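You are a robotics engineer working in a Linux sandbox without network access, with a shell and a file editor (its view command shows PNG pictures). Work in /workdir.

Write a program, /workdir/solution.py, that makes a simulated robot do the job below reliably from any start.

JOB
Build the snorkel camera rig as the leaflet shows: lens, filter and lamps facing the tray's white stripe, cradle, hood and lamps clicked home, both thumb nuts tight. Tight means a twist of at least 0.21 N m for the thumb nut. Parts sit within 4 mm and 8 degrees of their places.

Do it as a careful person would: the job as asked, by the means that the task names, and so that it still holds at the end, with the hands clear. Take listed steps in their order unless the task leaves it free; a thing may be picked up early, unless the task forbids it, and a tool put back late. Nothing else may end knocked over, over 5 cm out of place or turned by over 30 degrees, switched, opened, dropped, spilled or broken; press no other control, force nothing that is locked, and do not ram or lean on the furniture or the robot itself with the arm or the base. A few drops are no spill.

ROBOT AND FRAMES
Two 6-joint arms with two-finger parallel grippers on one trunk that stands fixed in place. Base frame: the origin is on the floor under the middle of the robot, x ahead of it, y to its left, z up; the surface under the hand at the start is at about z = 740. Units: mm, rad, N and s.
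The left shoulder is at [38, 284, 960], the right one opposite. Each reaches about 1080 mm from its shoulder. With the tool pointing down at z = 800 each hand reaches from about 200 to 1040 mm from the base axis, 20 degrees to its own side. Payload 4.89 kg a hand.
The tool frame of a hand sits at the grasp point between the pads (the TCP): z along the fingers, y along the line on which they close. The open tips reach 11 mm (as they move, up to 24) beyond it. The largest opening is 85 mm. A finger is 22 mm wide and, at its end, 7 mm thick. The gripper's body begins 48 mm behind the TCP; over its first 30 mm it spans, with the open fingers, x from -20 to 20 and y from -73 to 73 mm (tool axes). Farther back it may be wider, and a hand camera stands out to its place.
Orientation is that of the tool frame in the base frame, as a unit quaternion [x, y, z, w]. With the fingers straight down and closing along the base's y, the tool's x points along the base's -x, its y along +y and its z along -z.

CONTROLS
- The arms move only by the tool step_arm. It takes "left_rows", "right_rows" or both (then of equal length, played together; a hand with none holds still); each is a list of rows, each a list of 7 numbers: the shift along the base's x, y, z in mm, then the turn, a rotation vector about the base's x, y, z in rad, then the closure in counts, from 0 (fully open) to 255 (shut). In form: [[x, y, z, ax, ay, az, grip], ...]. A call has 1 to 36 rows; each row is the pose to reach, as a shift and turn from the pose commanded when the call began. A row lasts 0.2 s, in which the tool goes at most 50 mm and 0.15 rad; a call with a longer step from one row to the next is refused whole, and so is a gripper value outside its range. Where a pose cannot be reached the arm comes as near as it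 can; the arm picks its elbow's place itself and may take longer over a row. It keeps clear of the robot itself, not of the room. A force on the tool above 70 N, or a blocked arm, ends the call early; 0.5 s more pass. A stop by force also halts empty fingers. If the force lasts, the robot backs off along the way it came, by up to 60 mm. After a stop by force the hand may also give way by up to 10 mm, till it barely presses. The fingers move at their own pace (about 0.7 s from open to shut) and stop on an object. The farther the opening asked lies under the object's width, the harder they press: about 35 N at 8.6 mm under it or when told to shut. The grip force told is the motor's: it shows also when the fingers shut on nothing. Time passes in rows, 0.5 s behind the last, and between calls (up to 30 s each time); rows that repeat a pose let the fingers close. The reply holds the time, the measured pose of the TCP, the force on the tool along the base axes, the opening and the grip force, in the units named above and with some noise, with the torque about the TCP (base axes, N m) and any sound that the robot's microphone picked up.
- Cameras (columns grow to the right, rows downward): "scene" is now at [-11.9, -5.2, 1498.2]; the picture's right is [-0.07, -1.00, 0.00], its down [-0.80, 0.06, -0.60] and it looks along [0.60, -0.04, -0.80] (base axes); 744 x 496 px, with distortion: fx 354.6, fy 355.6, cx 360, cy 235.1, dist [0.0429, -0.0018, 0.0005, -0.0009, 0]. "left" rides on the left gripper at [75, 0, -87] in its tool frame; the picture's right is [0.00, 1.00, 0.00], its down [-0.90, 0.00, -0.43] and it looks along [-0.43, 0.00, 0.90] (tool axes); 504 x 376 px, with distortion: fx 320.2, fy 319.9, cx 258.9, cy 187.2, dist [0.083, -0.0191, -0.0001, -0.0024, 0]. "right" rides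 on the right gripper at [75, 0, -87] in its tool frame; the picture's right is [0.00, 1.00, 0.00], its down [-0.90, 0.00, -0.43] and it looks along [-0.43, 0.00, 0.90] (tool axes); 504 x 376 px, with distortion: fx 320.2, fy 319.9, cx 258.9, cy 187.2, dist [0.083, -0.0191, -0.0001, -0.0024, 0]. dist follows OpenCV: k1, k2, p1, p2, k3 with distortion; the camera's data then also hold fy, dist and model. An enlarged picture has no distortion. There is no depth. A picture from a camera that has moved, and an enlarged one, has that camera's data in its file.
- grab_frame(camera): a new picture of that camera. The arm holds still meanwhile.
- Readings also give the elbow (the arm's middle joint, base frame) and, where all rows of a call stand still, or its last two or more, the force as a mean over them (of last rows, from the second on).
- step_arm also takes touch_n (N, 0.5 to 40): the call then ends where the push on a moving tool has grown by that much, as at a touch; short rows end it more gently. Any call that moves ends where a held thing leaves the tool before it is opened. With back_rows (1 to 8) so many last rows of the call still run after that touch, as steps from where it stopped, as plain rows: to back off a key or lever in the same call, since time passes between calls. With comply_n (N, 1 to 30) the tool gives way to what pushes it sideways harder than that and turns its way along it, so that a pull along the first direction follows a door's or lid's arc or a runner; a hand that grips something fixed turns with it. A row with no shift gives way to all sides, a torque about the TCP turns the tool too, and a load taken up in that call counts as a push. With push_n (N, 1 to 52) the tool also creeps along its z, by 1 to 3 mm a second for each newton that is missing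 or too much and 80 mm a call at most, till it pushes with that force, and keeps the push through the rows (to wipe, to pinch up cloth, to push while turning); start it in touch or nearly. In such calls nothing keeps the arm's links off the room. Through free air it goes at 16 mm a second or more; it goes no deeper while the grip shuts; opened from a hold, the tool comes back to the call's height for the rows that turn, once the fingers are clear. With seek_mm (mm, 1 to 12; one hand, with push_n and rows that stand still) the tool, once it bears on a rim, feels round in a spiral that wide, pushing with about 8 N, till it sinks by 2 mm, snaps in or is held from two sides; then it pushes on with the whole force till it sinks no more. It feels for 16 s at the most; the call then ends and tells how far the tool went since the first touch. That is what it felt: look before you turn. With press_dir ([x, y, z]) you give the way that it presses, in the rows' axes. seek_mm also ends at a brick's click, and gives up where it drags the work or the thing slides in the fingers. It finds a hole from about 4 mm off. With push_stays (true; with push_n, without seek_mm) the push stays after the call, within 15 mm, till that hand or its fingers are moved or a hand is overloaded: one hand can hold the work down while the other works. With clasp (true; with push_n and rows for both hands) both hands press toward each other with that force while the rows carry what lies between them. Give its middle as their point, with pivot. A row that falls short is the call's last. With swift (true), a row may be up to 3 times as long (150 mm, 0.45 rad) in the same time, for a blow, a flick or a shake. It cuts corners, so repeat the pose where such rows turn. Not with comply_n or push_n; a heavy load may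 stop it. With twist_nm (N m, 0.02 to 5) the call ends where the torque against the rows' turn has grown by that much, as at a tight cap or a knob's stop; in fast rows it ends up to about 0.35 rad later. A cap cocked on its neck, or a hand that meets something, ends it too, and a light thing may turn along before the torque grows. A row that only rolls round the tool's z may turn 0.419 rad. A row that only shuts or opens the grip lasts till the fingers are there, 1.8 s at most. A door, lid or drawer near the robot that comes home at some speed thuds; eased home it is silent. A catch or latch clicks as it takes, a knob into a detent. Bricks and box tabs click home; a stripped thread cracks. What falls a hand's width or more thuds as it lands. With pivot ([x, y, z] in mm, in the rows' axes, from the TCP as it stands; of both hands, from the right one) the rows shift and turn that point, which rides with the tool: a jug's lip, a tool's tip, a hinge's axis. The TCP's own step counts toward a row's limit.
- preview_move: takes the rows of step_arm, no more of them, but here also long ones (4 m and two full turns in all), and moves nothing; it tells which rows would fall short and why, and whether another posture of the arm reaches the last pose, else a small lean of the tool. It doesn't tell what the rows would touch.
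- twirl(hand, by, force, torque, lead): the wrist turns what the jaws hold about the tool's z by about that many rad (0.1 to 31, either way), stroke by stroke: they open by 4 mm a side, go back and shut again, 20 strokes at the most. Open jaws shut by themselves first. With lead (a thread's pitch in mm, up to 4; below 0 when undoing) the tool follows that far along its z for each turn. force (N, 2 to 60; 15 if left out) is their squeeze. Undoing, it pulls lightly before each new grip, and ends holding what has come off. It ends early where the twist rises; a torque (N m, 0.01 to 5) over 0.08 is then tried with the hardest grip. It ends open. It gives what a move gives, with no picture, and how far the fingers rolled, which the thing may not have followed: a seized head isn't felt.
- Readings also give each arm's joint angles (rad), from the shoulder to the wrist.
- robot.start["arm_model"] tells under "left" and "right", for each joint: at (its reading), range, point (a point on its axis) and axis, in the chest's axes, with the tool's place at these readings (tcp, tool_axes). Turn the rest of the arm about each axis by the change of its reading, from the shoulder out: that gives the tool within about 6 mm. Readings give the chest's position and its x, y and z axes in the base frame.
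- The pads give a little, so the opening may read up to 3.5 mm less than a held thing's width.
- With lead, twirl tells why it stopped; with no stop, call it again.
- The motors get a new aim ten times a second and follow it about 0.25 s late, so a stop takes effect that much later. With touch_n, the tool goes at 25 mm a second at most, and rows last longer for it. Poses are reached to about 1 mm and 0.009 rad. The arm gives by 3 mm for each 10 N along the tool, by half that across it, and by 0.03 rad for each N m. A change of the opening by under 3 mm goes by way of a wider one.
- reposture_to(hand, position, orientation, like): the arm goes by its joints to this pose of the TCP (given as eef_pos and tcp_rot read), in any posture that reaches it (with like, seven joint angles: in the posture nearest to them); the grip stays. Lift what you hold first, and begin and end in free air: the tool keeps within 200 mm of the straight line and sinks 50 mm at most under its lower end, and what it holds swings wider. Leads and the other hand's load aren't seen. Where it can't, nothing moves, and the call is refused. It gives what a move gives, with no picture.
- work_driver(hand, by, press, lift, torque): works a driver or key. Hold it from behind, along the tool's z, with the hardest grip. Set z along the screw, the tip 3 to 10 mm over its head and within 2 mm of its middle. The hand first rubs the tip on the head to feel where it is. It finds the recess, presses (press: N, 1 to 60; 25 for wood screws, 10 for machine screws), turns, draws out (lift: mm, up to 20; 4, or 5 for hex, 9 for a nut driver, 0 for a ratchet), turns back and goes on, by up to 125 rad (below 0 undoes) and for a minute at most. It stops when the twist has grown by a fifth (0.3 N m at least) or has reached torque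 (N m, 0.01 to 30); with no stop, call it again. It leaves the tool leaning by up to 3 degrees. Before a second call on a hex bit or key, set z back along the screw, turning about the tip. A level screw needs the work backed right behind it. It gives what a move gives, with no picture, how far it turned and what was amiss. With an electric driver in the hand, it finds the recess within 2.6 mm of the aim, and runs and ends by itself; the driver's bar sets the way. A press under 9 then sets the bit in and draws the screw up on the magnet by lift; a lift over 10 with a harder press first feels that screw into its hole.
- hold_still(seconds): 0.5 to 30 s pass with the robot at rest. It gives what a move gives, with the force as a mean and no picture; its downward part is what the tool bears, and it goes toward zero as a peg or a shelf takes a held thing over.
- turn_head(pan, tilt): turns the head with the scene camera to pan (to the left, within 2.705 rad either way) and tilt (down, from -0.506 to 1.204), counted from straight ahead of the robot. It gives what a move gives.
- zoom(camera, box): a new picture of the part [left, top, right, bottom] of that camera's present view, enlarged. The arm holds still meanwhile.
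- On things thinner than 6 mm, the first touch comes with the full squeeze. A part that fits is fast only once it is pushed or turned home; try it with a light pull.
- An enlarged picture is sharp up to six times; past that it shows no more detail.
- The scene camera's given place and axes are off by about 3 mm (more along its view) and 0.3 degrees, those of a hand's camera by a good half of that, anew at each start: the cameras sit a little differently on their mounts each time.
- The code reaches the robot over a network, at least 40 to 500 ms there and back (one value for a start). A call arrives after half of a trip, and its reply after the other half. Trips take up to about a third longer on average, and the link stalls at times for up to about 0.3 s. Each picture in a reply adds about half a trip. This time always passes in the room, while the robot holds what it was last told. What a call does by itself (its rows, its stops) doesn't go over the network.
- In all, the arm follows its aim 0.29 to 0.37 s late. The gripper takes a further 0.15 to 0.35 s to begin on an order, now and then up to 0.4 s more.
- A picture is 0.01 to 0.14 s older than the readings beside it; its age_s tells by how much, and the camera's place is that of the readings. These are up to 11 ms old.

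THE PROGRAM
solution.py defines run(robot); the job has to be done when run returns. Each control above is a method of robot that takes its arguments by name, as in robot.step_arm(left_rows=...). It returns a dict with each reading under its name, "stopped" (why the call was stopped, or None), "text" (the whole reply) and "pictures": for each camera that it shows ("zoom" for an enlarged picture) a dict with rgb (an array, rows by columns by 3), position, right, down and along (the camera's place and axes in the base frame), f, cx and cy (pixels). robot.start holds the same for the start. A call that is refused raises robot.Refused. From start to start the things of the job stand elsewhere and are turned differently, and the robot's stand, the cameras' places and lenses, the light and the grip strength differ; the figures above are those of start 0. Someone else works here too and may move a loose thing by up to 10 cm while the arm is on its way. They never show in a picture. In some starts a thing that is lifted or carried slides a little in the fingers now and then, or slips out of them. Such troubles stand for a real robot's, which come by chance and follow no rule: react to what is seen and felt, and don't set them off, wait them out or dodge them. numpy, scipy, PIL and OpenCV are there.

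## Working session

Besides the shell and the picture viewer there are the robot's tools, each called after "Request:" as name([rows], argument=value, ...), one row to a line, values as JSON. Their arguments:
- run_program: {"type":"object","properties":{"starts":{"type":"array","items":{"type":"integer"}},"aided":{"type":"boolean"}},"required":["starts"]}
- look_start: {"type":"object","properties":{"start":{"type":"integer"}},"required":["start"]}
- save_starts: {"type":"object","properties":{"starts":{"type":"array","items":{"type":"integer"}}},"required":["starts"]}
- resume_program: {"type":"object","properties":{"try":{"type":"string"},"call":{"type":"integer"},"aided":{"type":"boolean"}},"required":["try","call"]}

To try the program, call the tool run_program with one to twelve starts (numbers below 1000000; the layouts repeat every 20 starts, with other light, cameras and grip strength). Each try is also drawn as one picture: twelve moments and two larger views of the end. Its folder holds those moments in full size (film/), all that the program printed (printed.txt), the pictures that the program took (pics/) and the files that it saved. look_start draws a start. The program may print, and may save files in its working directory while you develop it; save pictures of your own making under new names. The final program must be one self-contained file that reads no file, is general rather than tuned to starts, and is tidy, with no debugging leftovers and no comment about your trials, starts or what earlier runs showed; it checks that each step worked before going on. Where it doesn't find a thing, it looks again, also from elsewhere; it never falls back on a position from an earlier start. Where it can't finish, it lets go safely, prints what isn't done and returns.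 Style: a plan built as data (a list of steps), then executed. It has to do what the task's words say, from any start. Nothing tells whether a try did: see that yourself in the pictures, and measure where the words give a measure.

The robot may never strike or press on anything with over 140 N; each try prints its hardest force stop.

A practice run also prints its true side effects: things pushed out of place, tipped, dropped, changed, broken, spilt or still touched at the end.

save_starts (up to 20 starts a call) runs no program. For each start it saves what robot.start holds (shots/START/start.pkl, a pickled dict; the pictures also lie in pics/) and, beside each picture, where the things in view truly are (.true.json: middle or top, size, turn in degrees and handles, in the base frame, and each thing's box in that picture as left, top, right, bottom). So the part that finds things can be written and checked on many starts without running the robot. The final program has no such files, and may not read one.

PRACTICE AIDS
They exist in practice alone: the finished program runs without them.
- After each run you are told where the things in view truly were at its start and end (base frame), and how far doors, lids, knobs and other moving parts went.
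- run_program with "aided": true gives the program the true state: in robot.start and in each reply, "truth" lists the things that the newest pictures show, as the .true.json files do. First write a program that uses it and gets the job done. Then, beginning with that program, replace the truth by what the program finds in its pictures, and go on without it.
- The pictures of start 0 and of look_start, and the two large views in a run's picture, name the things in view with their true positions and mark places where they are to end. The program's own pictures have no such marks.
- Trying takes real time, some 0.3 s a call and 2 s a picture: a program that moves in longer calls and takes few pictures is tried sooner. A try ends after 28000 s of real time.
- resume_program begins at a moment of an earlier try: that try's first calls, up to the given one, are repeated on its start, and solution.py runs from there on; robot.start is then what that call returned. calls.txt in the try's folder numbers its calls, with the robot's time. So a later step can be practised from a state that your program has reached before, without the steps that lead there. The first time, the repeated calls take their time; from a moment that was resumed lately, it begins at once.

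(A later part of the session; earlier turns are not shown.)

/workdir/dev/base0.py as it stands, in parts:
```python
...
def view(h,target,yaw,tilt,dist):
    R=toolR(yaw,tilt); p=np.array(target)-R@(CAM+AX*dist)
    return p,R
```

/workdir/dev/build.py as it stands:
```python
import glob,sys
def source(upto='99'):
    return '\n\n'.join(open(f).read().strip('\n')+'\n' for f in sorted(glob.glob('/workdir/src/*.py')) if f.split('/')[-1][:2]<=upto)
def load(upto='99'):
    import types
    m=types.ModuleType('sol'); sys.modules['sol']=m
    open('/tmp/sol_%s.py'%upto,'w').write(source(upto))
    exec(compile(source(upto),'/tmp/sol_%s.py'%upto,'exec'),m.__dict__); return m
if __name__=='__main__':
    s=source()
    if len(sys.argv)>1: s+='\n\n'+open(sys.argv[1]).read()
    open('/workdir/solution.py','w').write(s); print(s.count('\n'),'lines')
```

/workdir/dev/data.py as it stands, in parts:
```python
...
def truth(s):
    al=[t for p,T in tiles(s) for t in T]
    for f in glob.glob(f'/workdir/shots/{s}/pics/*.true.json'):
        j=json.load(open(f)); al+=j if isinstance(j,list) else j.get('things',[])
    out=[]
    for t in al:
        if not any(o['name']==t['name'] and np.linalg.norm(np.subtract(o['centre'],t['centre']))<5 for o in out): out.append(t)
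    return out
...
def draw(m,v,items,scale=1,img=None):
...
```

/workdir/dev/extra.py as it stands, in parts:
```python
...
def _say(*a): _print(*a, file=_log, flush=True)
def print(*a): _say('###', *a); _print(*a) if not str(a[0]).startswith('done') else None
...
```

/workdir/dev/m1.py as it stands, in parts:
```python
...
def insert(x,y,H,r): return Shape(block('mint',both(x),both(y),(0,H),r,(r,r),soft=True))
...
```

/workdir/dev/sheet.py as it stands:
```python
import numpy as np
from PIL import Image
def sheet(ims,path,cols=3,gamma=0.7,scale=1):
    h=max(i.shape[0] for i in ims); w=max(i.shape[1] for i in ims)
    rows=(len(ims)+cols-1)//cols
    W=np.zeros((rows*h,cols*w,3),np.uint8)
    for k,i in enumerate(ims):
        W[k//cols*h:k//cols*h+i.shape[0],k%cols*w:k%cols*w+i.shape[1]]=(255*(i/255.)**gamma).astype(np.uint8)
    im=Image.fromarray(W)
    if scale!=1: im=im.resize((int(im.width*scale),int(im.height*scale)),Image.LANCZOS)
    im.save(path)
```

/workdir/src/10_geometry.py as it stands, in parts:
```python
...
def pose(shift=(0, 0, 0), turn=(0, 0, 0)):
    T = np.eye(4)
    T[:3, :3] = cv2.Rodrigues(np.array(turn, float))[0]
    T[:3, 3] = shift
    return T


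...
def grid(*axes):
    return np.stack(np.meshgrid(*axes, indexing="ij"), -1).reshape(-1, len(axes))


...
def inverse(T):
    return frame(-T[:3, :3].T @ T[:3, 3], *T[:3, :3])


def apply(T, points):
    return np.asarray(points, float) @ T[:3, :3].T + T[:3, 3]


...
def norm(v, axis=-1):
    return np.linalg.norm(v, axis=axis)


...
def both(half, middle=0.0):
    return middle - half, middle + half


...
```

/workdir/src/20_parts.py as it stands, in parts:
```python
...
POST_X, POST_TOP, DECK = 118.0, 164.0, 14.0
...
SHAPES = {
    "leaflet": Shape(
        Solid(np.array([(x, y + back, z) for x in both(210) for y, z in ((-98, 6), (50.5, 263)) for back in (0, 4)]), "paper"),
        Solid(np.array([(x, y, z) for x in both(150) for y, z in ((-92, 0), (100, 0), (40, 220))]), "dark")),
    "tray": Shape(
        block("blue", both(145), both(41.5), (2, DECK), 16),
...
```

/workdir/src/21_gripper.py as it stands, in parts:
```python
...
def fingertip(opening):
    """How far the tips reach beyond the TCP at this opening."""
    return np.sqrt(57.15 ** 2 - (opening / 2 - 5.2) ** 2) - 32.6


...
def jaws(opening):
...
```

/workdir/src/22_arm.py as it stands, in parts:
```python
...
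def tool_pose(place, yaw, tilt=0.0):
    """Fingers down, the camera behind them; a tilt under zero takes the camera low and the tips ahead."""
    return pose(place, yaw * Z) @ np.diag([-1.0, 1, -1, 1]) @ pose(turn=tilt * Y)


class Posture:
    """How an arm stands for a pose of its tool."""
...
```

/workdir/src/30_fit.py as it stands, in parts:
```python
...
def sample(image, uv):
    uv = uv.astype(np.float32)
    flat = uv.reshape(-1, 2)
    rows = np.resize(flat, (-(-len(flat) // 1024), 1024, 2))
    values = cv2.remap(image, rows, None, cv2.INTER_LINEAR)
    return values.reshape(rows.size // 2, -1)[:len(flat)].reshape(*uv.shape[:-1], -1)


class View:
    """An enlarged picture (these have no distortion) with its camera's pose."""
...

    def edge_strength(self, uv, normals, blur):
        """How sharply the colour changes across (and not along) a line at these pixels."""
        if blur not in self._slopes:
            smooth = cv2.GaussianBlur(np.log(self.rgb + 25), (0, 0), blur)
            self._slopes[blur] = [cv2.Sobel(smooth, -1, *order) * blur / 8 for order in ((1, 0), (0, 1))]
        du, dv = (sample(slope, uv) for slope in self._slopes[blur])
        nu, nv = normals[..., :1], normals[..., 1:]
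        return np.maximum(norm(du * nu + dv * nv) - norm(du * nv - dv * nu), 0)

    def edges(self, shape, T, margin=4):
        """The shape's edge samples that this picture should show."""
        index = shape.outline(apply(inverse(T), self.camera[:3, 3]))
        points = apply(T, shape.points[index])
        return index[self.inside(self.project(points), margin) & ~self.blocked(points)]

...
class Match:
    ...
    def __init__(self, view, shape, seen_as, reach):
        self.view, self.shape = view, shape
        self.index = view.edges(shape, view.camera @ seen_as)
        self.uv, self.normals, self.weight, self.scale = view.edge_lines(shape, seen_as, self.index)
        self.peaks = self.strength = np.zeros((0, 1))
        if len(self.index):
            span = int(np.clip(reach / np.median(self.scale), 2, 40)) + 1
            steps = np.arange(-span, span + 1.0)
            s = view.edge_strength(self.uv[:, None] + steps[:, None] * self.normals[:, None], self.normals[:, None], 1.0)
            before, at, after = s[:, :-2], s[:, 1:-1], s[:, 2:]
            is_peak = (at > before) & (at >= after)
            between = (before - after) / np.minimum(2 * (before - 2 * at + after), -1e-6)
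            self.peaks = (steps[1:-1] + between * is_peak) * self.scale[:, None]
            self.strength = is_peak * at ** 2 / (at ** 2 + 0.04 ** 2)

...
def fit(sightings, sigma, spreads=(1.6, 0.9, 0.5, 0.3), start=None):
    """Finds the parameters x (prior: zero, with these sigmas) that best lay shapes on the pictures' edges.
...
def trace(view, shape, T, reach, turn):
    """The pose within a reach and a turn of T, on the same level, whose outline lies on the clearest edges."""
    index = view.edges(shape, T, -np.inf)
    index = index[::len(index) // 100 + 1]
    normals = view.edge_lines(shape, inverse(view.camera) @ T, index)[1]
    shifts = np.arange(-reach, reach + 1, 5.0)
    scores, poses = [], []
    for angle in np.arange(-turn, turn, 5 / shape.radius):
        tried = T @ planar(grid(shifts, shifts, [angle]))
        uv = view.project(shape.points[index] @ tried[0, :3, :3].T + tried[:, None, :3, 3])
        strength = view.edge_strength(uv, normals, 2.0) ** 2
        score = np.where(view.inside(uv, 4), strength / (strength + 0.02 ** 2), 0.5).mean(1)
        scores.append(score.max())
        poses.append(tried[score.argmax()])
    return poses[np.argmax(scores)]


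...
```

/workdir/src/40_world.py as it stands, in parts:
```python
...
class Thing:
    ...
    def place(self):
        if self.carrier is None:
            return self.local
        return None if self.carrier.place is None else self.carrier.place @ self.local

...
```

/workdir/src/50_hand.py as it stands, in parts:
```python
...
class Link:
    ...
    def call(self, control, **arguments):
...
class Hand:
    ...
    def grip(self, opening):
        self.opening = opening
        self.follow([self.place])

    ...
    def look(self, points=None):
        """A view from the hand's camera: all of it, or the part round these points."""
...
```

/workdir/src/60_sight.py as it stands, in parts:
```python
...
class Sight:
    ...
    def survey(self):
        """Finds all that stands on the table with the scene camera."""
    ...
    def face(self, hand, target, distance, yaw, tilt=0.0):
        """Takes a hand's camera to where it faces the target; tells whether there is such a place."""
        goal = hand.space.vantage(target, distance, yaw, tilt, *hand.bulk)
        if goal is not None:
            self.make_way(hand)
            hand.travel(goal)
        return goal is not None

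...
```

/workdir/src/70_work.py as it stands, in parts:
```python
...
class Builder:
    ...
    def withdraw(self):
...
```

```bash
cd /workdir && grep -B8 -A2 "did not get" runs/018_start1/log.txt | cut -c1-260 | head -30; grep -B7 -A3 "did not get" runs/018_start3/log.txt | cut -c1-260 | head -60
```

```text
  43 107s l n4 [708.7, 179.9, 963.7] F [-0.0, 0.0, 1.0] w 47.9    
  44 look measure_tray bias [-0.5, -0.5, -0.2]
     settle ['tray'] d [-1.12, 0.08, 0.0] [0.0, 0.0, -0.001] share 0.81 s 3.0
> is_seated cradle
     settle ['cradle'] d [0.8, -0.22, 1.38] [0.0, 0.0, 0.005] share 0.64 s 1
### done: cradle
> study camera
  45 110s l n9 [807.8, 473.1, 868.9] F [1.0, 1.0, 0.0] w 47.9    
### camera: the left hand did not get to its goal
> recover
  46 111s l n2 [807.8, 472.5, 868.9] F [0.0, 0.0, 0.0] w 47.9    
  112 240s r n1 [645.8, -139.5, 855.2] F [1.0, -0.0, -1.0] w 47.6 hood@[0.81, -0.1, 69.18]   
  113 241s r n1 [644.6, -139.4, 855.8] F [0.0, -1.0, -1.0] w 47.6 hood@[0.18, 0.6, 69.84]   
  114 242s r n1 [644.6, -140.3, 855.6] F [1.0, -0.0, -1.0] w 47.6 hood@[-0.36, -0.16, 69.59]   
  115 245s r n14 [645.0, -140.2, 824.0] F [-0.0, 1.0, 1.0] w 47.6 hood@[0.05, -0.13, 37.99] {'touch_n': 5} stopped in row 10 (right hand): the force on the tool changed by as much as was asked; the commanded pose now  
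  116 247s r n10 [645.0, -140.0, 823.8] F [-2.0, 0.0, 10.0] w 47.6 hood@[0.06, -0.24, 37.79] {'push_n': 10}  
  117 250s r n10 [645.7, -139.6, 822.1] F [-5.0, -1.0, 19.0] w 47.6 hood@[1.0, -0.08, 36.12] {'push_n': 20}  
  118 251s r n3 [644.8, -139.9, 862.5] F [0.0, 1.0, -1.0] w 47.6 hood@[-0.11, -0.01, 76.49]   
### hood: the right hand did not get to its goal
> recover
  119 252s l n2 [402.2, 598.3, 1078.2] F [0.0, 1.0, 0.0] w 37.4    
  120 253s r n2 [644.8, -139.8, 871.2] F [0.0, 0.0, -0.0] w 47.6 hood@[-0.09, 0.09, 85.19]   
--
  143 287s r n1 [644.8, -139.2, 856.6] F [-0.0, 1.0, -0.0] w 47.4 hood@[-0.17, 0.87, 69.25]   
  144 288s r n1 [645.7, -140.1, 856.4] F [-1.0, 0.0, -1.0] w 47.4 hood@[0.46, -0.16, 69.03]   
  145 288s r n1 [644.7, -140.3, 857.2] F [-0.0, 1.0, -1.0] w 47.4 hood@[-0.51, -0.79, 69.84]   
  146 291s r n14 [645.3, -138.9, 825.5] F [-0.0, 0.0, 0.0] w 47.4 hood@[0.37, 0.98, 38.15] {'touch_n': 5} stopped in row 10 (right hand): the force on the tool changed by as much as was asked; the commanded pose now  
  147 294s r n10 [645.4, -138.7, 825.4] F [-2.0, -1.0, 9.0] w 47.4 hood@[0.58, 0.94, 38.06] {'push_n': 10}  
  148 296s r n10 [645.5, -138.5, 824.9] F [-2.0, -2.0, 20.0] w 47.4 hood@[0.91, 1.1, 37.58] {'push_n': 20}  
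  149 298s r n3 [645.2, -140.0, 862.3] F [1.0, -0.0, -2.0] w 47.4 hood@[-0.31, 0.05, 74.9]   
### hood: the right hand did not get to its goal
> recover
  150 299s l n2 [402.2, 598.3, 1078.2] F [-0.0, -0.0, -0.0] w 37.4    
  151 300s r n2 [645.5, -139.8, 873.4] F [-0.0, -0.0, -1.0] w 47.4 hood@[0.02, 0.2, 86.0]   
--
  174 333s r n1 [645.4, -140.6, 856.7] F [1.0, 0.0, -1.0] w 47.5 hood@[-0.36, -0.5, 69.04]   
  175 334s r n1 [645.4, -139.4, 856.7] F [0.0, 0.0, -1.0] w 47.5 hood@[0.25, 0.64, 69.08]   
  176 335s r n1 [645.2, -140.6, 857.5] F [-0.0, 1.0, -0.0] w 47.5 hood@[-0.27, -0.64, 69.87]   
  177 338s r n14 [645.8, -139.6, 825.5] F [0.0, -0.0, -0.0] w 47.5 hood@[0.5, 0.28, 37.87] {'touch_n': 5} stopped in row 11 (right hand): the force on the tool changed by as much as was asked; the commanded pose now  
  178 340s r n10 [645.4, -139.6, 825.4] F [-2.0, -0.0, 8.0] w 47.5 hood@[0.1, 0.24, 37.77] {'push_n': 10}  
  179 343s r n10 [645.5, -139.4, 825.1] F [-2.0, -2.0, 19.0] w 47.5 hood@[0.63, 0.38, 37.52] {'push_n': 20}  
  180 344s r n3 [645.4, -140.2, 862.2] F [-0.0, 1.0, -0.0] w 47.5 hood@[-0.0, -0.24, 74.57]   
### hood: the right hand did not get to its goal
> recover
  181 345s l n2 [402.2, 598.3, 1078.2] F [-0.0, 0.0, -1.0] w 37.4    
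  182 346s r n2 [645.3, -140.4, 874.1] F [1.0, 0.0, 0.0] w 47.5 hood@[-0.13, -0.42, 86.47]   
--
  204 378s r n1 [645.8, -141.4, 857.3] F [1.0, -0.0, 0.0] w 47.7 hood@[0.28, -1.4, 69.62]   
  205 379s r n1 [644.9, -139.6, 857.1] F [1.0, 0.0, -1.0] w 47.7 hood@[0.24, 0.93, 69.48]   
  206 380s r n1 [645.1, -140.9, 856.9] F [-1.0, 0.0, -1.0] w 47.7 hood@[-0.32, -0.69, 69.22]   
  207 383s r n14 [645.7, -139.7, 825.6] F [-0.0, 0.0, 0.0] w 47.7 hood@[0.48, 0.39, 37.92] {'touch_n': 5} stopped in row 11 (right hand): the force on the tool changed by as much as was asked; the commanded pose now  
  208 385s r n10 [645.7, -139.5, 825.5] F [-2.0, -1.0, 9.0] w 47.7 hood@[0.5, 0.37, 37.82] {'push_n': 10}  
  209 388s r n10 [646.1, -139.0, 824.5] F [-2.0, -1.0, 19.0] w 47.7 hood@[1.28, 0.77, 36.86] {'push_n': 20}  
  210 389s r n3 [645.7, -138.1, 863.6] F [0.0, -0.0, -0.0] w 47.7 hood@[0.75, 1.86, 75.92]   
### hood: the right hand did not get to its goal
> recover
  211 390s l n2 [402.2, 598.3, 1078.2] F [-0.0, -1.0, 1.0] w 37.4    
  212 391s r n2 [645.6, -139.3, 872.8] F [0.0, 0.0, -1.0] w 47.7 hood@[0.44, 0.7, 85.12]   
--
  229 419s r n4 [644.9, -141.3, 854.8] F [-0.0, 0.0, -0.0] w 47.7 hood@[0.61, -1.17, 68.74] {'touch_n': 5}  
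  230 420s r n1 [643.9, -140.2, 855.5] F [0.0, 0.0, 0.0] w 47.7 hood@[-0.18, 0.13, 69.44]   
  231 423s r n14 [644.1, -140.0, 824.4] F [0.0, 0.0, 0.0] w 47.7 hood@[0.05, 0.25, 38.34] {'touch_n': 5} stopped in row 10 (right hand): the force on the tool changed by as much as was asked; the commanded pose now  
  232 425s r n10 [643.8, -140.6, 815.0] F [-0.0, 0.0, -1.0] w 47.7 hood@[-0.35, -0.29, 28.94] {'push_n': 10}  
  233 428s r n10 [643.6, -141.6, 808.7] F [-5.0, -4.0, 18.0] w 47.7 hood@[-0.63, -1.35, 22.65] {'push_n': 20}  {'heard': 'snap'}
  234 430s r n1 [643.6, -141.7, 808.7] F [-0.0, -0.0, 1.0] w 56.3    
  235 431s r n4 [644.4, -140.6, 874.2] F [0.0, -0.0, 0.0] w 56.3    
### hood: the right hand did not get to its goal
### done: hood
> relay filter
### filter: there is no way to bring the filter to its seat
```

```bash
cd /workdir && cat > dev/views.py <<'E'
import pickle,glob,numpy as np,sys
sys.path.insert(0,'/workdir/dev')
def load(m,path):
    d=pickle.load(open(path,'rb'))
    T=d['told']
    v=m.View(dict(right=T[:3,0],down=T[:3,1],along=T[:3,2],position=T[:3,3],rgb=d['rgb'],f=d['f'],cx=d['centre'][0]+.5,cy=d['centre'][1]+.5),d['mount'])
    v.fixtures=[(m.jaws(round(d['width'])),d['tool'])]
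    v.d=d; v.name=path.split('/')[-1][:-4]
    return v
def run(m,r):
    return [load(m,p) for p in sorted(glob.glob(f'/workdir/runs/{r}/v*.pkl'))]
E
cat > dev/c1.py <<'E'
import sys; sys.path.insert(0,'dev')
import build,views,data,sheet,numpy as np,cv2
m=build.load('80')
vs=views.run(m,'018_start0')
for v in vs[:14]: print(v.name,v.d['why'],v.d['side'],v.size,round(v.f,1))
v=[v for v in vs if v.name=='v0046'][0]
tray=[t for t in vs[-1].d['things'] if t[0]=='tray'][0][1]
v=[v for v in vs if v.name=='v0068'][0]
tray=[t for t in v.d['things'] if t[0]=='tray'][0][1]
im=data.draw(m,v,[(m.SHAPES['tray'],tray),(m.SHAPES['cradle'],tray@m.pose((0,0,14)),(0,255,0)),(v.fixtures[0][0],v.fixtures[0][1],(255,255,0))],2)
cv2.imwrite('/tmp/a.png',im[...,::-1]); print(im.shape)
E
export OMP_NUM_THREADS=1; python dev/c1.py; grep -n "^45\b\|^ *45" runs/018_start1/calls.txt | cut -c1-600
```

```text
v0009 locate left [504 376] 328.3
v0011 locate left [504 376] 328.3
v0013 locate left [504 376] 328.3
v0016 locate right [504 376] 328.3
v0018 locate right [504 376] 328.3
v0020 locate right [504 376] 328.3
v0023 locate left [504 376] 328.3
v0025 locate left [504 376] 328.3
v0035 measure_hold left [504 376] 461.8
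v0045 measure_tray left [504 376] 328.3
v0046 locate left [504 376] 328.3
v0048 locate left [504 376] 328.3
v0052 locate left [504 376] 328.3
v0061 measure_hold left [504 376] 721.5
(752, 1008, 3)
45:45 110.0 s step_arm
```

View /tmp/a.png

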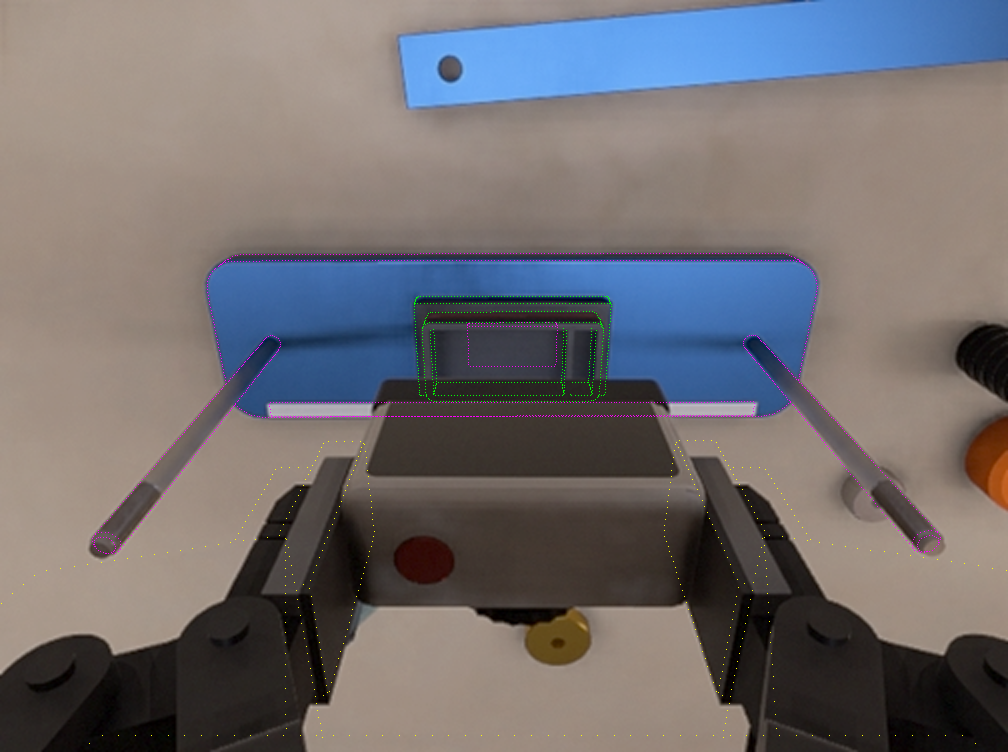

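```bash
cd /workdir && cat > dev/c2.py <<'E'
import sys; sys.path.insert(0,'dev')
import build,views,data,sheet,numpy as np,cv2
m=build.load('80')
np.set_printoptions(precision=3,suppress=True,linewidth=200)
for s in range(4):
    vs=views.run(m,f'018_start{s}')[:6]
    allv=views.run(m,f'018_start{s}')
    things=allv[6].d['things']
    for kinds in (['tray'],['tray','bar','hood','cradle','camera','lamp','float','grip','weight','nut','stand']):
      for fs,ls in ((1e-6,1e-3),(1e-6,5),(0.01,1e-3),(0.01,5)):
        objs=[(m.SHAPES[k],T.copy()) for k,T,c in things if k in kinds and c is None]
        if len(kinds)>1:
            # prefit with the run's mounts
            mounts={v.d['side']:v.d['mount'] for v in allv[6:]}
        for sh,T in objs: T[2,3]=740
        f0=vs[0].f
        def unpack(x):
            return {'left':m.pose(*x[:6].reshape(2,3)),'right':m.pose(*x[6:12].reshape(2,3))},[T@m.pose((a,b,x[13]),(0,0,c)) for (sh,T),(a,b,c) in zip(objs,x[14:].reshape(-1,3))]
        def sightings(x):
            M,P=unpack(x); out=[]
            for v in vs:
                for (sh,T0),T in zip(objs,P):
                    S=m.inverse(v.told@M[v.d['side']])@T
                    S=np.diag([1+x[12],1+x[12],1,1])@S
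                    out.append((v,sh,S))
            return out
        x,fo=m.fit(sightings,[3,3,3,.006,.006,.006]*2+[fs,ls]+[3,3,.03]*len(objs),(3.5,2.5,1.6,1.0,.6,.4,.3))
        print(s,len(kinds),'L',x[:3],x[3:6]*1e3,'R',x[6:9],x[9:12]*1e3,'f%% %.2f lev %.2f'%(100*x[12],x[13]),'%.2f'%fo,flush=True)
E
export OMP_NUM_THREADS=1; time python dev/c2.py
```

```text
0 1 L [-2.234 -0.46  -0.631] [ 1.801 -0.793  2.441] R [ 3.16  -2.624  0.156] [-4.394 -8.455  5.445] f% 0.00 lev 0.00 0.73
0 1 L [-2.122 -0.38  -0.871] [ 1.479 -1.071  2.671] R [ 3.061 -2.662  0.07 ] [-5.079 -8.257  5.624] f% 0.00 lev 0.34 0.73
0 1 L [-2.251 -0.449 -1.032] [ 1.818 -0.746  2.448] R [ 3.154 -2.601 -0.271] [-4.33  -8.419  5.443] f% 0.13 lev 0.00 0.73
0 1 L [-2.132 -0.389 -1.204] [ 1.554 -1.061  2.661] R [ 3.085 -2.613 -0.337] [-4.82  -8.291  5.617] f% 0.13 lev 0.27 0.73
0 11 L [-3.697 -1.202 -0.027] [-0.361  3.822 -4.37 ] R [ 0.686 -2.259 -0.685] [-3.319 -0.308 -3.446] f% 0.00 lev 0.00 0.68
0 11 L [-3.643 -1.129 -0.2  ] [-0.503  3.715 -4.434] R [ 0.679 -2.176 -0.807] [-3.488 -0.317 -3.433] f% 0.00 lev 0.24 0.68
0 11 L [-3.669 -1.474 -2.105] [-1.241  3.68  -4.245] R [ 0.699 -2.628 -2.808] [-4.419 -0.288 -3.382] f% 0.70 lev 0.00 0.68
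0 11 L [-3.618 -1.387 -2.384] [-1.431  3.584 -4.323] R [ 0.677 -2.495 -3.069] [-4.537 -0.258 -3.356] f% 0.73 lev 0.30 0.68
1 1 L [-1.54   0.304 -3.443] [ 1.081  0.957 -0.789] R [-2.476  2.612  2.992] [ 4.298  4.024 -1.62 ] f% 0.00 lev -0.00 0.76
1 1 L [-1.491  0.247 -3.314] [ 1.238  0.778 -0.462] R [-2.365  2.628  3.113] [ 4.627  3.71  -1.258] f% 0.00 lev -0.19 0.76
1 1 L [-1.53   0.32  -3.982] [ 1.11   0.924 -0.846] R [-2.501  2.68   2.499] [ 4.474  4.108 -1.659] f% 0.16 lev -0.00 0.76
1 1 L [-1.485  0.271 -3.829] [ 1.274  0.756 -0.54 ] R [-2.394  2.694  2.64 ] [ 4.788  3.798 -1.325] f% 0.16 lev -0.18 0.76
1 11 L [-0.504 -0.423 -3.842] [-0.881 -2.5    0.131] R [-1.284  2.015  3.019] [ 2.499  0.449 -1.957] f% -0.00 lev 0.00 0.72
1 11 L [-0.484 -0.309 -4.047] [-1.075 -2.535 -0.019] R [-1.359  2.081  2.781] [ 2.245  0.599 -2.093] f% -0.00 lev 0.33 0.72
1 11 L [-0.483 -0.395 -3.469] [-0.793 -2.575  0.298] R [-1.225  2.035  3.375] [ 2.581  0.25  -1.801] f% -0.12 lev 0.00 0.72
1 11 L [-0.46  -0.29  -3.751] [-1.002 -2.616  0.116] R [-1.305  2.092  3.067] [ 2.305  0.421 -1.961] f% -0.09 lev 0.33 0.72
2 1 L [ 0.495  0.562 -3.856] [ 5.198 -2.532  9.718] R [3.787 0.554 0.614] [-3.778 -8.765  8.68 ] f% 0.00 lev -0.00 0.74
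2 1 L [ 0.524  0.468 -3.739] [ 5.157 -2.637 10.04 ] R [3.876 0.554 0.71 ] [-3.583 -9.021  9.014] f% 0.00 lev -0.14 0.74
2 1 L [ 0.503  0.615 -3.971] [ 5.341 -2.547  9.65 ] R [3.771 0.558 0.503] [-3.767 -8.711  8.606] f% 0.04 lev -0.00 0.74
2 1 L [ 0.547  0.481 -3.729] [ 5.202 -2.707 10.075] R [3.878 0.561 0.728] [-3.558 -9.029  9.055] f% -0.00 lev -0.14 0.74
2 11 L [ 0.003 -2.021 -2.331] [-2.087 -0.98   5.161] R [2.508 0.691 0.258] [-3.583 -4.475  4.342] f% 0.00 lev 0.00 0.74
2 11 L [ 0.008 -1.82  -2.626] [-2.218 -0.96   4.91 ] R [ 2.35   0.823 -0.056] [-3.8   -4.122  4.127] f% 0.00 lev 0.43 0.74
2 11 L [ 0.004 -2.026 -2.399] [-2.102 -0.98   5.146] R [2.5   0.681 0.193] [-3.616 -4.45   4.336] f% 0.02 lev 0.00 0.74
2 11 L [ 0.006 -1.831 -2.75 ] [-2.248 -0.953  4.876] R [ 2.347  0.806 -0.172] [-3.853 -4.102  4.093] f% 0.04 lev 0.43 0.74
3 1 L [-1.542 -0.603 -5.606] [ -6.466   3.274 -13.1  ] R [-1.277 -1.684  1.288] [-3.936  4.8   -6.91 ] f% -0.00 lev -0.00 0.75
3 1 L [-0.871 -0.581 -4.094] [-3.89   1.636 -9.526] R [-0.464 -1.422  2.531] [-1.179  2.284 -3.957] f% -0.00 lev -1.74 0.75
3 1 L [-1.175 -0.327 -3.976] [ -5.638   2.062 -11.457] R [-0.822 -1.285  2.822] [-2.676  3.478 -5.473] f% -0.54 lev -0.00 0.75
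3 1 L [-0.833 -0.292 -2.668] [-3.095  1.42  -8.824] R [-0.368 -1.323  3.834] [-0.866  2.022 -3.325] f% -0.47 lev -1.71 0.75
3 11 L [-1.332  0.162 -5.474] [ -3.837   2.692 -10.332] R [-0.563 -0.809  1.06 ] [-1.138  2.697 -3.637] f% -0.00 lev -0.00 0.71
3 11 L [-1.111 -0.09  -4.445] [-2.657  2.3   -9.955] R [-0.57  -1.112  2.161] [-0.331  2.768 -3.27 ] f% -0.00 lev -1.36 0.72
3 11 L [-1.316  0.191 -5.101] [ -3.741   2.64  -10.2  ] R [-0.518 -0.766  1.399] [-0.994  2.563 -3.531] f% -0.12 lev -0.00 0.71
3 11 L [-1.121 -0.049 -4.082] [-2.545  2.322 -9.906] R [-0.549 -1.077  2.494] [-0.213  2.704 -3.263] f% -0.11 lev -1.36 0.72
real	2m29.534s
user	2m25.516s
sys	0m2.669s
```

```bash
cd /workdir && python - <<'E'
import sys; sys.path.insert(0,'dev')
import build,data,numpy as np
m=build.load('20')
seen={}
for s in range(20):
    for t in data.truth(s):
        k=data.NAMES[t['name']]
        seen.setdefault(k,set()).add((tuple(t['size']),t['centre'][2]))
for k,v in seen.items(): print(k,v,np.round(m.SHAPES[k].high-m.SHAPES[k].low,1),round(740+m.SHAPES[k].middle[2],1))
print(data.truth(0)[0])
E
ls runs | head -40 | tr '\n' ' '; ls dev; sed -n 1,80p dev/measure.py
```

```text
tray {((290.0, 84.0, 164.0), 822.0)} [290.  83. 162.] 823.0
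camera {((59.0, 31.0, 42.0), 761.0)} [58.8 30.9 42.8] 761.4
insert {((8.0, 31.0, 40.0), 766.0)} [ 8.  31.2 40.2] 760.1
filter {((39.0, 3.0, 58.0), 775.0)} [39.  3. 58.] 769.0
bar {((276.0, 28.0, 10.0), 745.0)} [276.  28.  10.] 745.0
weight {((42.0, 40.0, 12.0), 746.0)} [42. 42. 12.] 746.0
grip {((29.0, 28.0, 72.0), 776.0)} [29. 29. 72.] 776.0
float {((52.0, 49.0, 28.0), 754.0)} [52. 52. 28.] 754.0
cradle {((92.0, 49.0, 24.0), 752.0)} [91.6 48.6 24. ] 752.0
hood {((90.0, 55.0, 62.0), 771.0)} [89.4 54.8 61.8] 770.9
nut {((30.0, 29.0, 14.0), 747.0)} [30. 30. 14.] 747.0
lamp {((36.0, 46.0, 43.0), 761.0)} [35.6 46.  43.9] 762.0
{'name': 'camera tray', 'centre': [569.0, 10.0, 822.0], 'size': [290.0, 84.0, 164.0], 'yaw': -90.0, 'tilt': 0, 'foot_top_z': [740.0, 904.0]}
002_start0 003_start0 004_start0 005_start0 006_start0 007_start0 008_start0 009_start0 010_start0 011_start0 012_start0 013_start0 014_start0 015_start0 015_start1 015_start2 015_start3 015_start4 015_start5 016_start10 016_start11 016_start12 016_start13 016_start6 016_start7 016_start8 016_start9 017_start14 017_start15 017_start16 017_start17 017_start18 017_start19 018_start0 018_start1 018_start2 018_start3 base0.py
build.py
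c1.py
c2.py
data.py
extra.py
fake.py
m1.py
m2.py
m3.py
m4.py
m5.py
m6.py
m7.py
measure.py
measure_fix.py
mech.py
mountL0.pkl
p1.py
p2.py
p3.py
p4.py
p5.py
p6.py
pics.py
scene_mounts.pkl
sheet.py
views.py
world0.pkl
world1.pkl
world10.pkl
world11.pkl
world12.pkl
world13.pkl
world14.pkl
world15.pkl
world16.pkl
world17.pkl
world18.pkl
world19.pkl
world2.pkl
world3.pkl
world4.pkl
world5.pkl
world6.pkl
world7.pkl
world8.pkl
world9.pkl
import pickle,sys
sys.path.insert(0,'/workdir/dev')
from sheet import *
exec(open('/workdir/src/10_geometry.py').read()); exec(open('/workdir/src/30_fit.py').read())
np.set_printoptions(suppress=True,precision=2,linewidth=200)
def _pix(self,local):
    q=local[...,:2]/np.maximum(local[...,2:],1); k=getattr(self,'k',np.zeros(4))
    return self.f*(q*(1+k[0]+k[1]*(q**2).sum(-1,keepdims=True))+k[2:4])+self.centre
View.pixels=_pix
def overlay(view,items,gamma=1):
    im=view.rgb.astype(np.uint8).copy()
    for shape,T in items:
        for u in view.project(apply(T,shape.points[view.edges(shape,T)])):
            cv2.circle(im,(int(u[0]*16),int(u[1]*16)),10,(0,255,0),-1,cv2.LINE_AA,4)
    return im
def pts(shape,built):
    return np.concatenate([b.corners[s.ends[:,0]]*(1-s.share)+b.corners[s.ends[:,1]]*s.share for s,b in zip(shape.solids,built.solids)])
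def bundle(objs,mount,spreads,msig=(2,2,2,.004,.004,.004,1e-6,1e-6,1e-6,1e-6),vsig=0.0,fixmount=False):
    """objs: dict(model=f,P=dict,free=[..],T=pose,views=[...],sig=6)"""
    for sp in spreads:
        names=[];n=10
        for o in objs:
            o['i']=n; n+=6+len(o['free'])
        vi=n
        if vsig: n+=3*sum(len(o['views']) for o in objs)
        H=np.zeros((n,n)); g=np.zeros(n); rows=[]
        for o in objs:
            sh=o['model'](**o['P']); o['shape']=sh
            dP=[(pts(sh,o['model'](**{**o['P'],k:o['P'][k]+1e-3}))-sh.points)/1e-3 for k in o['free']]
            for v in o['views']:
                if not hasattr(v,'dv'): v.dv=np.zeros(3)
                v.camera=pose(v.dv)@v.told@pose(mount[:3],mount[3:6]); v.k=mount[6:].copy()
                S=inverse(v.camera)@o['T']; m=Match(v,sh,S,2.5*sp+.5)
                if not len(m.index): continue
                J=np.zeros((len(m.index),n))
                for k,d in enumerate(np.eye(6)*1e-4):
                    J[:,k]=m.offsets(inverse(v.camera@pose(d[:3],d[3:]))@o['T'])/1e-4
                    J[:,o['i']+k]=m.offsets(S@pose(d[:3],d[3:]))/1e-4
                for k in range(4):
                    v.k[k]+=1e-5; J[:,6+k]=m.offsets(S)/1e-5; v.k[k]-=1e-5
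                if vsig:
                    for k in range(3): J[:,vi+k]=m.offsets(inverse(pose(np.eye(3)[k]*1e-4)@v.camera)@o['T'])/1e-4
                    v.vi=vi; vi+=3
                for k,d in enumerate(dP):
                    uv=v.pixels(apply(S,sh.points[m.index]+1e-3*d[m.index]))
                    J[:,o['i']+6+k]=((uv-m.uv)*m.normals).sum(1)*m.scale/1e-3
                rows.append((o,v,m,J))
        x=np.zeros(n); sig=np.ones(n)*(vsig or 1); x0=np.zeros(n); sig[:10]=msig; x0[:10]=mount
        if fixmount: sig[:10]=1e-7; x0[:10]=0
        for o in objs:
            sig[o['i']:o['i']+6]=o.get('sig',[9,9,1e-4,1e-5,1e-5,.1]); sig[o['i']+6:o['i']+6+len(o['free'])]=0.7
        if vsig:
            for o,v,m,J in rows: x0[v.vi:v.vi+3]=v.dv
        for it in range(6):
            H=np.diag(sig**-2); g=-(x+x0)/sig**2
            for o,v,m,J in rows:
                gap,sure=m.pull(J@x,sp); W=J.T*m.weight*sure/(0.5+sp)**2; H+=W@J; g+=W@gap
                v.q=m.weight@sure/m.weight.sum(); v.rms=np.sqrt((m.weight*sure)@gap**2/(m.weight@sure))
            x+=np.linalg.solve(H,g)
        mount=mount+x[:10]
        if vsig:
            for o,v,m,J in rows: v.dv=v.dv+x[v.vi:v.vi+3]
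        for o in objs:
            d=x[o['i']:]; o['T']=o['T']@pose(d[:3],d[3:6])
            for k,nm in enumerate(o['free']): o['P'][nm]+=d[6+k]
    print('mount',mount[:3],mount[3:]*1000)
    for o in objs:
        print(o['model'].__name__,o['T'][:3,3],round(np.degrees(heading(o['T'])),2),{k:round(float(v),2) for k,v in o['P'].items()},np.array([getattr(v,'q',0) for v in o['views']]),np.array([getattr(v,'rms',0) for v in o['views']]))
    return mount
```

```bash
cd /workdir && cat dev/build.py && cat > dev/calrun.py <<'E'
def run(robot):
    b=Builder(robot); s=b.sight; W=b.world; tray=W.tray
    s.survey()
    for hand in b.hands:
        swing = Posture(hand.side, tool_pose(tray.place[:3, 3], 0)).swing
        first=True
        for yaw,tilt,dist in ((-2.3,0.0,280),(-1.5,-0.65,300),(-0.8,0.45,270),(0,-0.7,330),(0,0.1,420),(0.8,0.45,270),(1.5,-0.65,300),(2.3,0,280)):
            try:
                if not s.face(hand,tray.place[:3,3]+50*Z,dist,swing+yaw,tilt): continue
            except Trouble as t:
                _say('trouble',t); continue
            _why[0]='early'; hand.look()
            b.link.call('hold_still',seconds=1.0) if False else robot.hold_still(seconds=1.0)
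            b.link.readings.update(robot.hold_still(seconds=0.5))
            _why[0]='full'; hand.look()
            for x in both(POST_X):
                _why[0]='foot'; hand.look(apply(tray.place,grid(both(20,x),both(35),(0,30))))
                _why[0]='top'; hand.look(apply(tray.place,grid(both(5,x),both(5),(130,170))))
        for w in (85,60,40,20,4):
            hand.grip(w); b.link.readings.update(robot.hold_still(seconds=1.0))
            _why[0]='fingers'; hand.look(apply(hand.place,grid(both(11),both(w/2+6),(-10,fingertip(w)))))
        hand.grip(85)
    b.withdraw()
E
cat dev/extra.py dev/calrun.py > /tmp/x.py && python dev/build.py /tmp/x.py
```

```text
import glob,sys
def source(upto='99'):
    return '\n\n'.join(open(f).read().strip('\n')+'\n' for f in sorted(glob.glob('/workdir/src/*.py')) if f.split('/')[-1][:2]<=upto)
def load(upto='99'):
    import types
    m=types.ModuleType('sol'); sys.modules['sol']=m
    open('/tmp/sol_%s.py'%upto,'w').write(source(upto))
    exec(compile(source(upto),'/tmp/sol_%s.py'%upto,'exec'),m.__dict__); return m
if __name__=='__main__':
    s=source()
    if len(sys.argv)>1: s+='\n\n'+open(sys.argv[1]).read()
    open('/workdir/solution.py','w').write(s); print(s.count('\n'),'lines')
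1648 lines
```

Request:
run_program(starts=[0,2,3,5], aided=true)

```text
start 0: the program ran to its end; ended at 220 s after 190 calls; force stops 0; side effects: none; picture: runs/019_start0/film.png
truly, at the start (base frame, mm): camera tray middle [569.0, 10.0, 822.0], turned -90.0 degrees; snorkel camera middle [882.0, 264.0, 761.0], turned -18.0 degrees; anti-fog insert middle [663.0, 387.0, 766.0], turned -107.0 degrees; dive filter middle [626.0, 398.0, 775.0], turned -107.0 degrees; bridge bar middle [691.0, -87.0, 745.0], turned -88.0 degrees; trim weight middle [416.0, -406.0, 746.0], turned -162.0 degrees; hand grip middle [772.0, -408.0, 776.0], turned 144.0 degrees; foam float middle [484.0, -263.0, 754.0], turned -165.0 degrees; trim weight middle [359.0, -12.0, 746.0], turned 68.0 degrees; hand grip middle [546.0, -232.0, 776.0], turned -2.0 degrees; foam float middle [696.0, -317.0, 754.0], turned 93.0 degrees; housing cradle middle [621.0, 223.0, 752.0], turned -148.0 degrees; housing hood middle [435.0, 108.0, 771.0], turned -44.0 degrees; thumb nut middle [461.0, -189.0, 747.0], turned -73.0 degrees; dive lamp middle [751.0, -238.0, 761.0], turned 163.0 degrees; thumb nut middle [613.0, -257.0, 747.0], turned 23.0 degrees
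truly, at the end (base frame, mm): camera tray middle [569.0, 10.0, 822.0], turned -90.0 degrees; snorkel camera middle [882.0, 264.0, 761.0], turned -18.0 degrees; anti-fog insert middle [663.0, 387.0, 766.0], turned -107.0 degrees; dive filter middle [626.0, 398.0, 775.0], turned -107.0 degrees; bridge bar middle [691.0, -87.0, 745.0], turned -88.0 degrees; trim weight middle [416.0, -406.0, 746.0], turned -162.0 degrees; hand grip middle [772.0, -408.0, 776.0], turned 144.0 degrees; foam float middle [484.0, -263.0, 754.0], turned -165.0 degrees; trim weight middle [359.0, -12.0, 746.0], turned 68.0 degrees; hand grip middle [546.0, -232.0, 776.0], turned -2.0 degrees; foam float middle [696.0, -317.0, 754.0], turned 93.0 degrees; housing cradle middle [621.0, 223.0, 752.0], turned -148.0 degrees; housing hood middle [435.0, 108.0, 771.0], turned -44.0 degrees; thumb nut middle [461.0, -189.0, 747.0], turned -73.0 degrees; dive lamp middle [751.0, -238.0, 761.0], turned 163.0 degrees; thumb nut middle [613.0, -257.0, 747.0], turned 23.0 degrees

start 2: the program ran to its end; ended at 221 s after 191 calls; force stops 0; side effects: none; picture: runs/019_start2/film.png
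truly, at the start (base frame, mm): camera tray middle [590.0, 135.0, 822.0], turned -99.0 degrees; snorkel camera middle [824.0, 306.0, 761.0], turned -80.0 degrees; anti-fog insert middle [787.0, 421.0, 766.0], turned -70.0 degrees; dive filter middle [751.0, 408.0, 775.0], turned -70.0 degrees; bridge bar middle [709.0, 147.0, 745.0], turned 82.0 degrees; trim weight middle [569.0, -153.0, 746.0], turned -103.0 degrees; hand grip middle [476.0, 60.0, 776.0], turned 12.0 degrees; foam float middle [633.0, -297.0, 754.0], turned 142.0 degrees; trim weight middle [506.0, -76.0, 746.0], turned -75.0 degrees; hand grip middle [575.0, -59.0, 776.0], turned -76.0 degrees; foam float middle [734.0, -84.0, 754.0], turned 67.0 degrees; housing cradle middle [591.0, 415.0, 752.0], turned -130.0 degrees; housing hood middle [403.0, 363.0, 771.0], turned 32.0 degrees; thumb nut middle [528.0, -303.0, 747.0], turned 160.0 degrees; dive lamp middle [835.0, -260.0, 761.0], turned 74.0 degrees; thumb nut middle [391.0, -135.0, 747.0], turned 100.0 degrees
truly, at the end (base frame, mm): camera tray middle [590.0, 135.0, 822.0], turned -99.0 degrees; snorkel camera middle [824.0, 306.0, 761.0], turned -80.0 degrees; anti-fog insert middle [787.0, 421.0, 766.0], turned -70.0 degrees; dive filter middle [751.0, 408.0, 775.0], turned -70.0 degrees; bridge bar middle [709.0, 147.0, 745.0], turned 82.0 degrees; trim weight middle [569.0, -153.0, 746.0], turned -103.0 degrees; hand grip middle [476.0, 60.0, 776.0], turned 12.0 degrees; foam float middle [633.0, -297.0, 754.0], turned 142.0 degrees; trim weight middle [506.0, -76.0, 746.0], turned -75.0 degrees; hand grip middle [575.0, -59.0, 776.0], turned -76.0 degrees; foam float middle [734.0, -84.0, 754.0], turned 67.0 degrees; housing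 cradle middle [591.0, 415.0, 752.0], turned -130.0 degrees; housing hood middle [403.0, 363.0, 771.0], turned 32.0 degrees; thumb nut middle [528.0, -303.0, 747.0], turned 160.0 degrees; dive lamp middle [835.0, -260.0, 761.0], turned 74.0 degrees; thumb nut middle [391.0, -135.0, 747.0], turned 100.0 degrees

start 3: the program ran to its end; ended at 179 s after 188 calls; force stops 0; side effects: none; picture: runs/019_start3/film.png
truly, at the start (base frame, mm): camera tray middle [651.0, -140.0, 822.0], turned 10.0 degrees; snorkel camera middle [705.0, 13.0, 761.0], turned -88.0 degrees; anti-fog insert middle [738.0, 220.0, 766.0], turned -67.0 degrees; dive filter middle [703.0, 205.0, 775.0], turned -67.0 degrees; bridge bar middle [430.0, 24.0, 745.0], turned -96.0 degrees; trim weight middle [653.0, -341.0, 746.0], turned -87.0 degrees; hand grip middle [587.0, -317.0, 776.0], turned -112.0 degrees; foam float middle [811.0, -364.0, 754.0], turned 137.0 degrees; trim weight middle [727.0, -410.0, 746.0], turned 172.0 degrees; hand grip middle [837.0, -439.0, 776.0], turned 103.0 degrees; foam float middle [777.0, 8.0, 754.0], turned 170.0 degrees; housing cradle middle [531.0, -10.0, 752.0], turned -154.0 degrees; housing hood middle [453.0, 347.0, 771.0], turned 169.0 degrees; thumb nut middle [686.0, -261.0, 747.0], turned 34.0 degrees; dive lamp middle [594.0, -414.0, 761.0], turned 97.0 degrees; thumb nut middle [417.0, -340.0, 747.0], turned 5.0 degrees
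truly, at the end (base frame, mm): camera tray middle [651.0, -140.0, 822.0], turned 10.0 degrees; snorkel camera middle [705.0, 13.0, 761.0], turned -88.0 degrees; anti-fog insert middle [738.0, 220.0, 766.0], turned -67.0 degrees; dive filter middle [703.0, 205.0, 775.0], turned -67.0 degrees; bridge bar middle [430.0, 24.0, 745.0], turned -96.0 degrees; trim weight middle [653.0, -341.0, 746.0], turned -87.0 degrees; hand grip middle [587.0, -317.0, 776.0], turned -112.0 degrees; foam float middle [811.0, -364.0, 754.0], turned 137.0 degrees; trim weight middle [727.0, -410.0, 746.0], turned 172.0 degrees; hand grip middle [837.0, -439.0, 776.0], turned 103.0 degrees; foam float middle [777.0, 8.0, 754.0], turned 170.0 degrees; housing cradle middle [531.0, -10.0, 752.0], turned -154.0 degrees; housing hood middle [453.0, 347.0, 771.0], turned 169.0 degrees; thumb nut middle [686.0, -261.0, 747.0], turned 34.0 degrees; dive lamp middle [594.0, -414.0, 761.0], turned 97.0 degrees; thumb nut middle [417.0, -340.0, 747.0], turned 5.0 degrees

start 5: the program ran to its end; ended at 202 s after 189 calls; force stops 0; side effects: none; picture: runs/019_start5/film.png
truly, at the start (base frame, mm): camera tray middle [589.0, -29.0, 822.0], turned 165.0 degrees; snorkel camera middle [836.0, 155.0, 761.0], turned 130.0 degrees; anti-fog insert middle [742.0, 268.0, 766.0], turned -120.0 degrees; dive filter middle [709.0, 287.0, 775.0], turned -120.0 degrees; bridge bar middle [800.0, -98.0, 745.0], turned 93.0 degrees; trim weight middle [705.0, -547.0, 746.0], turned 7.0 degrees; hand grip middle [772.0, -499.0, 776.0], turned -30.0 degrees; foam float middle [892.0, -270.0, 754.0], turned -169.0 degrees; trim weight middle [910.0, -402.0, 746.0], turned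 129.0 degrees; hand grip middle [657.0, -158.0, 776.0], turned -7.0 degrees; foam float middle [790.0, -314.0, 754.0], turned 119.0 degrees; housing cradle middle [552.0, 142.0, 752.0], turned 134.0 degrees; housing hood middle [598.0, 389.0, 771.0], turned -42.0 degrees; thumb nut middle [727.0, -211.0, 747.0], turned 70.0 degrees; dive lamp middle [571.0, -236.0, 761.0], turned 120.0 degrees; thumb nut middle [660.0, -290.0, 747.0], turned 93.0 degrees
truly, at the end (base frame, mm): camera tray middle [589.0, -29.0, 822.0], turned 165.0 degrees; snorkel camera middle [836.0, 155.0, 761.0], turned 130.0 degrees; anti-fog insert middle [742.0, 268.0, 766.0], turned -120.0 degrees; dive filter middle [709.0, 287.0, 775.0], turned -120.0 degrees; bridge bar middle [800.0, -98.0, 745.0], turned 93.0 degrees; trim weight middle [705.0, -547.0, 746.0], turned 7.0 degrees; hand grip middle [772.0, -499.0, 776.0], turned -30.0 degrees; foam float middle [892.0, -270.0, 754.0], turned -169.0 degrees; trim weight middle [910.0, -402.0, 746.0], turned 129.0 degrees; hand grip middle [657.0, -158.0, 776.0], turned -7.0 degrees; foam float middle [790.0, -314.0, 754.0], turned 119.0 degrees; housing cradle middle [552.0, 142.0, 752.0], turned 134.0 degrees; housing hood middle [598.0, 389.0, 771.0], turned -42.0 degrees; thumb nut middle [727.0, -211.0, 747.0], turned 70.0 degrees; dive lamp middle [571.0, -236.0, 761.0], turned 120.0 degrees; thumb nut middle [660.0, -290.0, 747.0], turned 93.0 degrees
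```

```bash
cd /workdir && python - <<'E'
import re
p='src/30_fit.py'; s=open(p).read()
old=s[s.index("    def edge_strength"):s.index("    def edges(self")]
new='''    def edge_strength(self, uv, normals, blur):
        """How sharply the colour changes across (and not along) a line at these pixels: as such, and for its brightness."""
        if blur not in self._slopes:
            smooth = cv2.GaussianBlur(self.rgb + 25, (0, 0), blur)
            self._slopes[blur] = [smooth] + [cv2.Sobel(smooth, -1, *order) * blur / 8 for order in ((1, 0), (0, 1))]
        colour, du, dv = (sample(image, uv) for image in self._slopes[blur])
        nu, nv = normals[..., :1], normals[..., 1:]
        across, along = du * nu + dv * nv, du * nv - dv * nu
        return norm(across), np.maximum(norm(across / colour) - norm(along / colour), 0)

'''
s=s.replace(old,new)
s=s.replace('''            s = view.edge_strength(self.uv[:, None] + steps[:, None] * self.normals[:, None], self.normals[:, None], 1.0)
            before, at, after = s[:, :-2], s[:, 1:-1], s[:, 2:]
''','''            slope, contrast = view.edge_strength(self.uv[:, None] + steps[:, None] * self.normals[:, None], self.normals[:, None], 1.0)
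            before, at, after, contrast = slope[:, :-2], slope[:, 1:-1], slope[:, 2:], contrast[:, 1:-1]
''')
s=s.replace("is_peak * at ** 2 / (at ** 2 + 0.04 ** 2)","is_peak * contrast ** 2 / (contrast ** 2 + 0.04 ** 2)")
s=s.replace("view.edge_strength(uv, normals, 2.0) ** 2","view.edge_strength(uv, normals, 2.0)[1] ** 2")
open(p,'w').write(s)
E
cat > dev/c3.py <<'E'
import sys; sys.path.insert(0,'dev')
import build,views,data,sheet,numpy as np,cv2
m=build.load('80')
np.set_printoptions(precision=2,suppress=True,linewidth=200)
import pickle
vs=views.run(m,'019_start0')
print(len(vs),[ (v.name,v.d['why']) for v in vs[:8]])
sheet.sheet([v.rgb.astype(np.uint8) for v in vs if v.d['side']=='left' and v.d['why'] in('foot','top')][:8]+[v.rgb.astype(np.uint8) for v in vs if v.d['why']=='fingers'][:4],'/tmp/a.png',4,.6,.75)
E
python dev/c3.py
```

```text
106 [('v0009', 'early'), ('v0010', 'full'), ('v0011', 'foot'), ('v0012', 'top'), ('v0013', 'foot'), ('v0014', 'top'), ('v0016', 'early'), ('v0017', 'full')]
```

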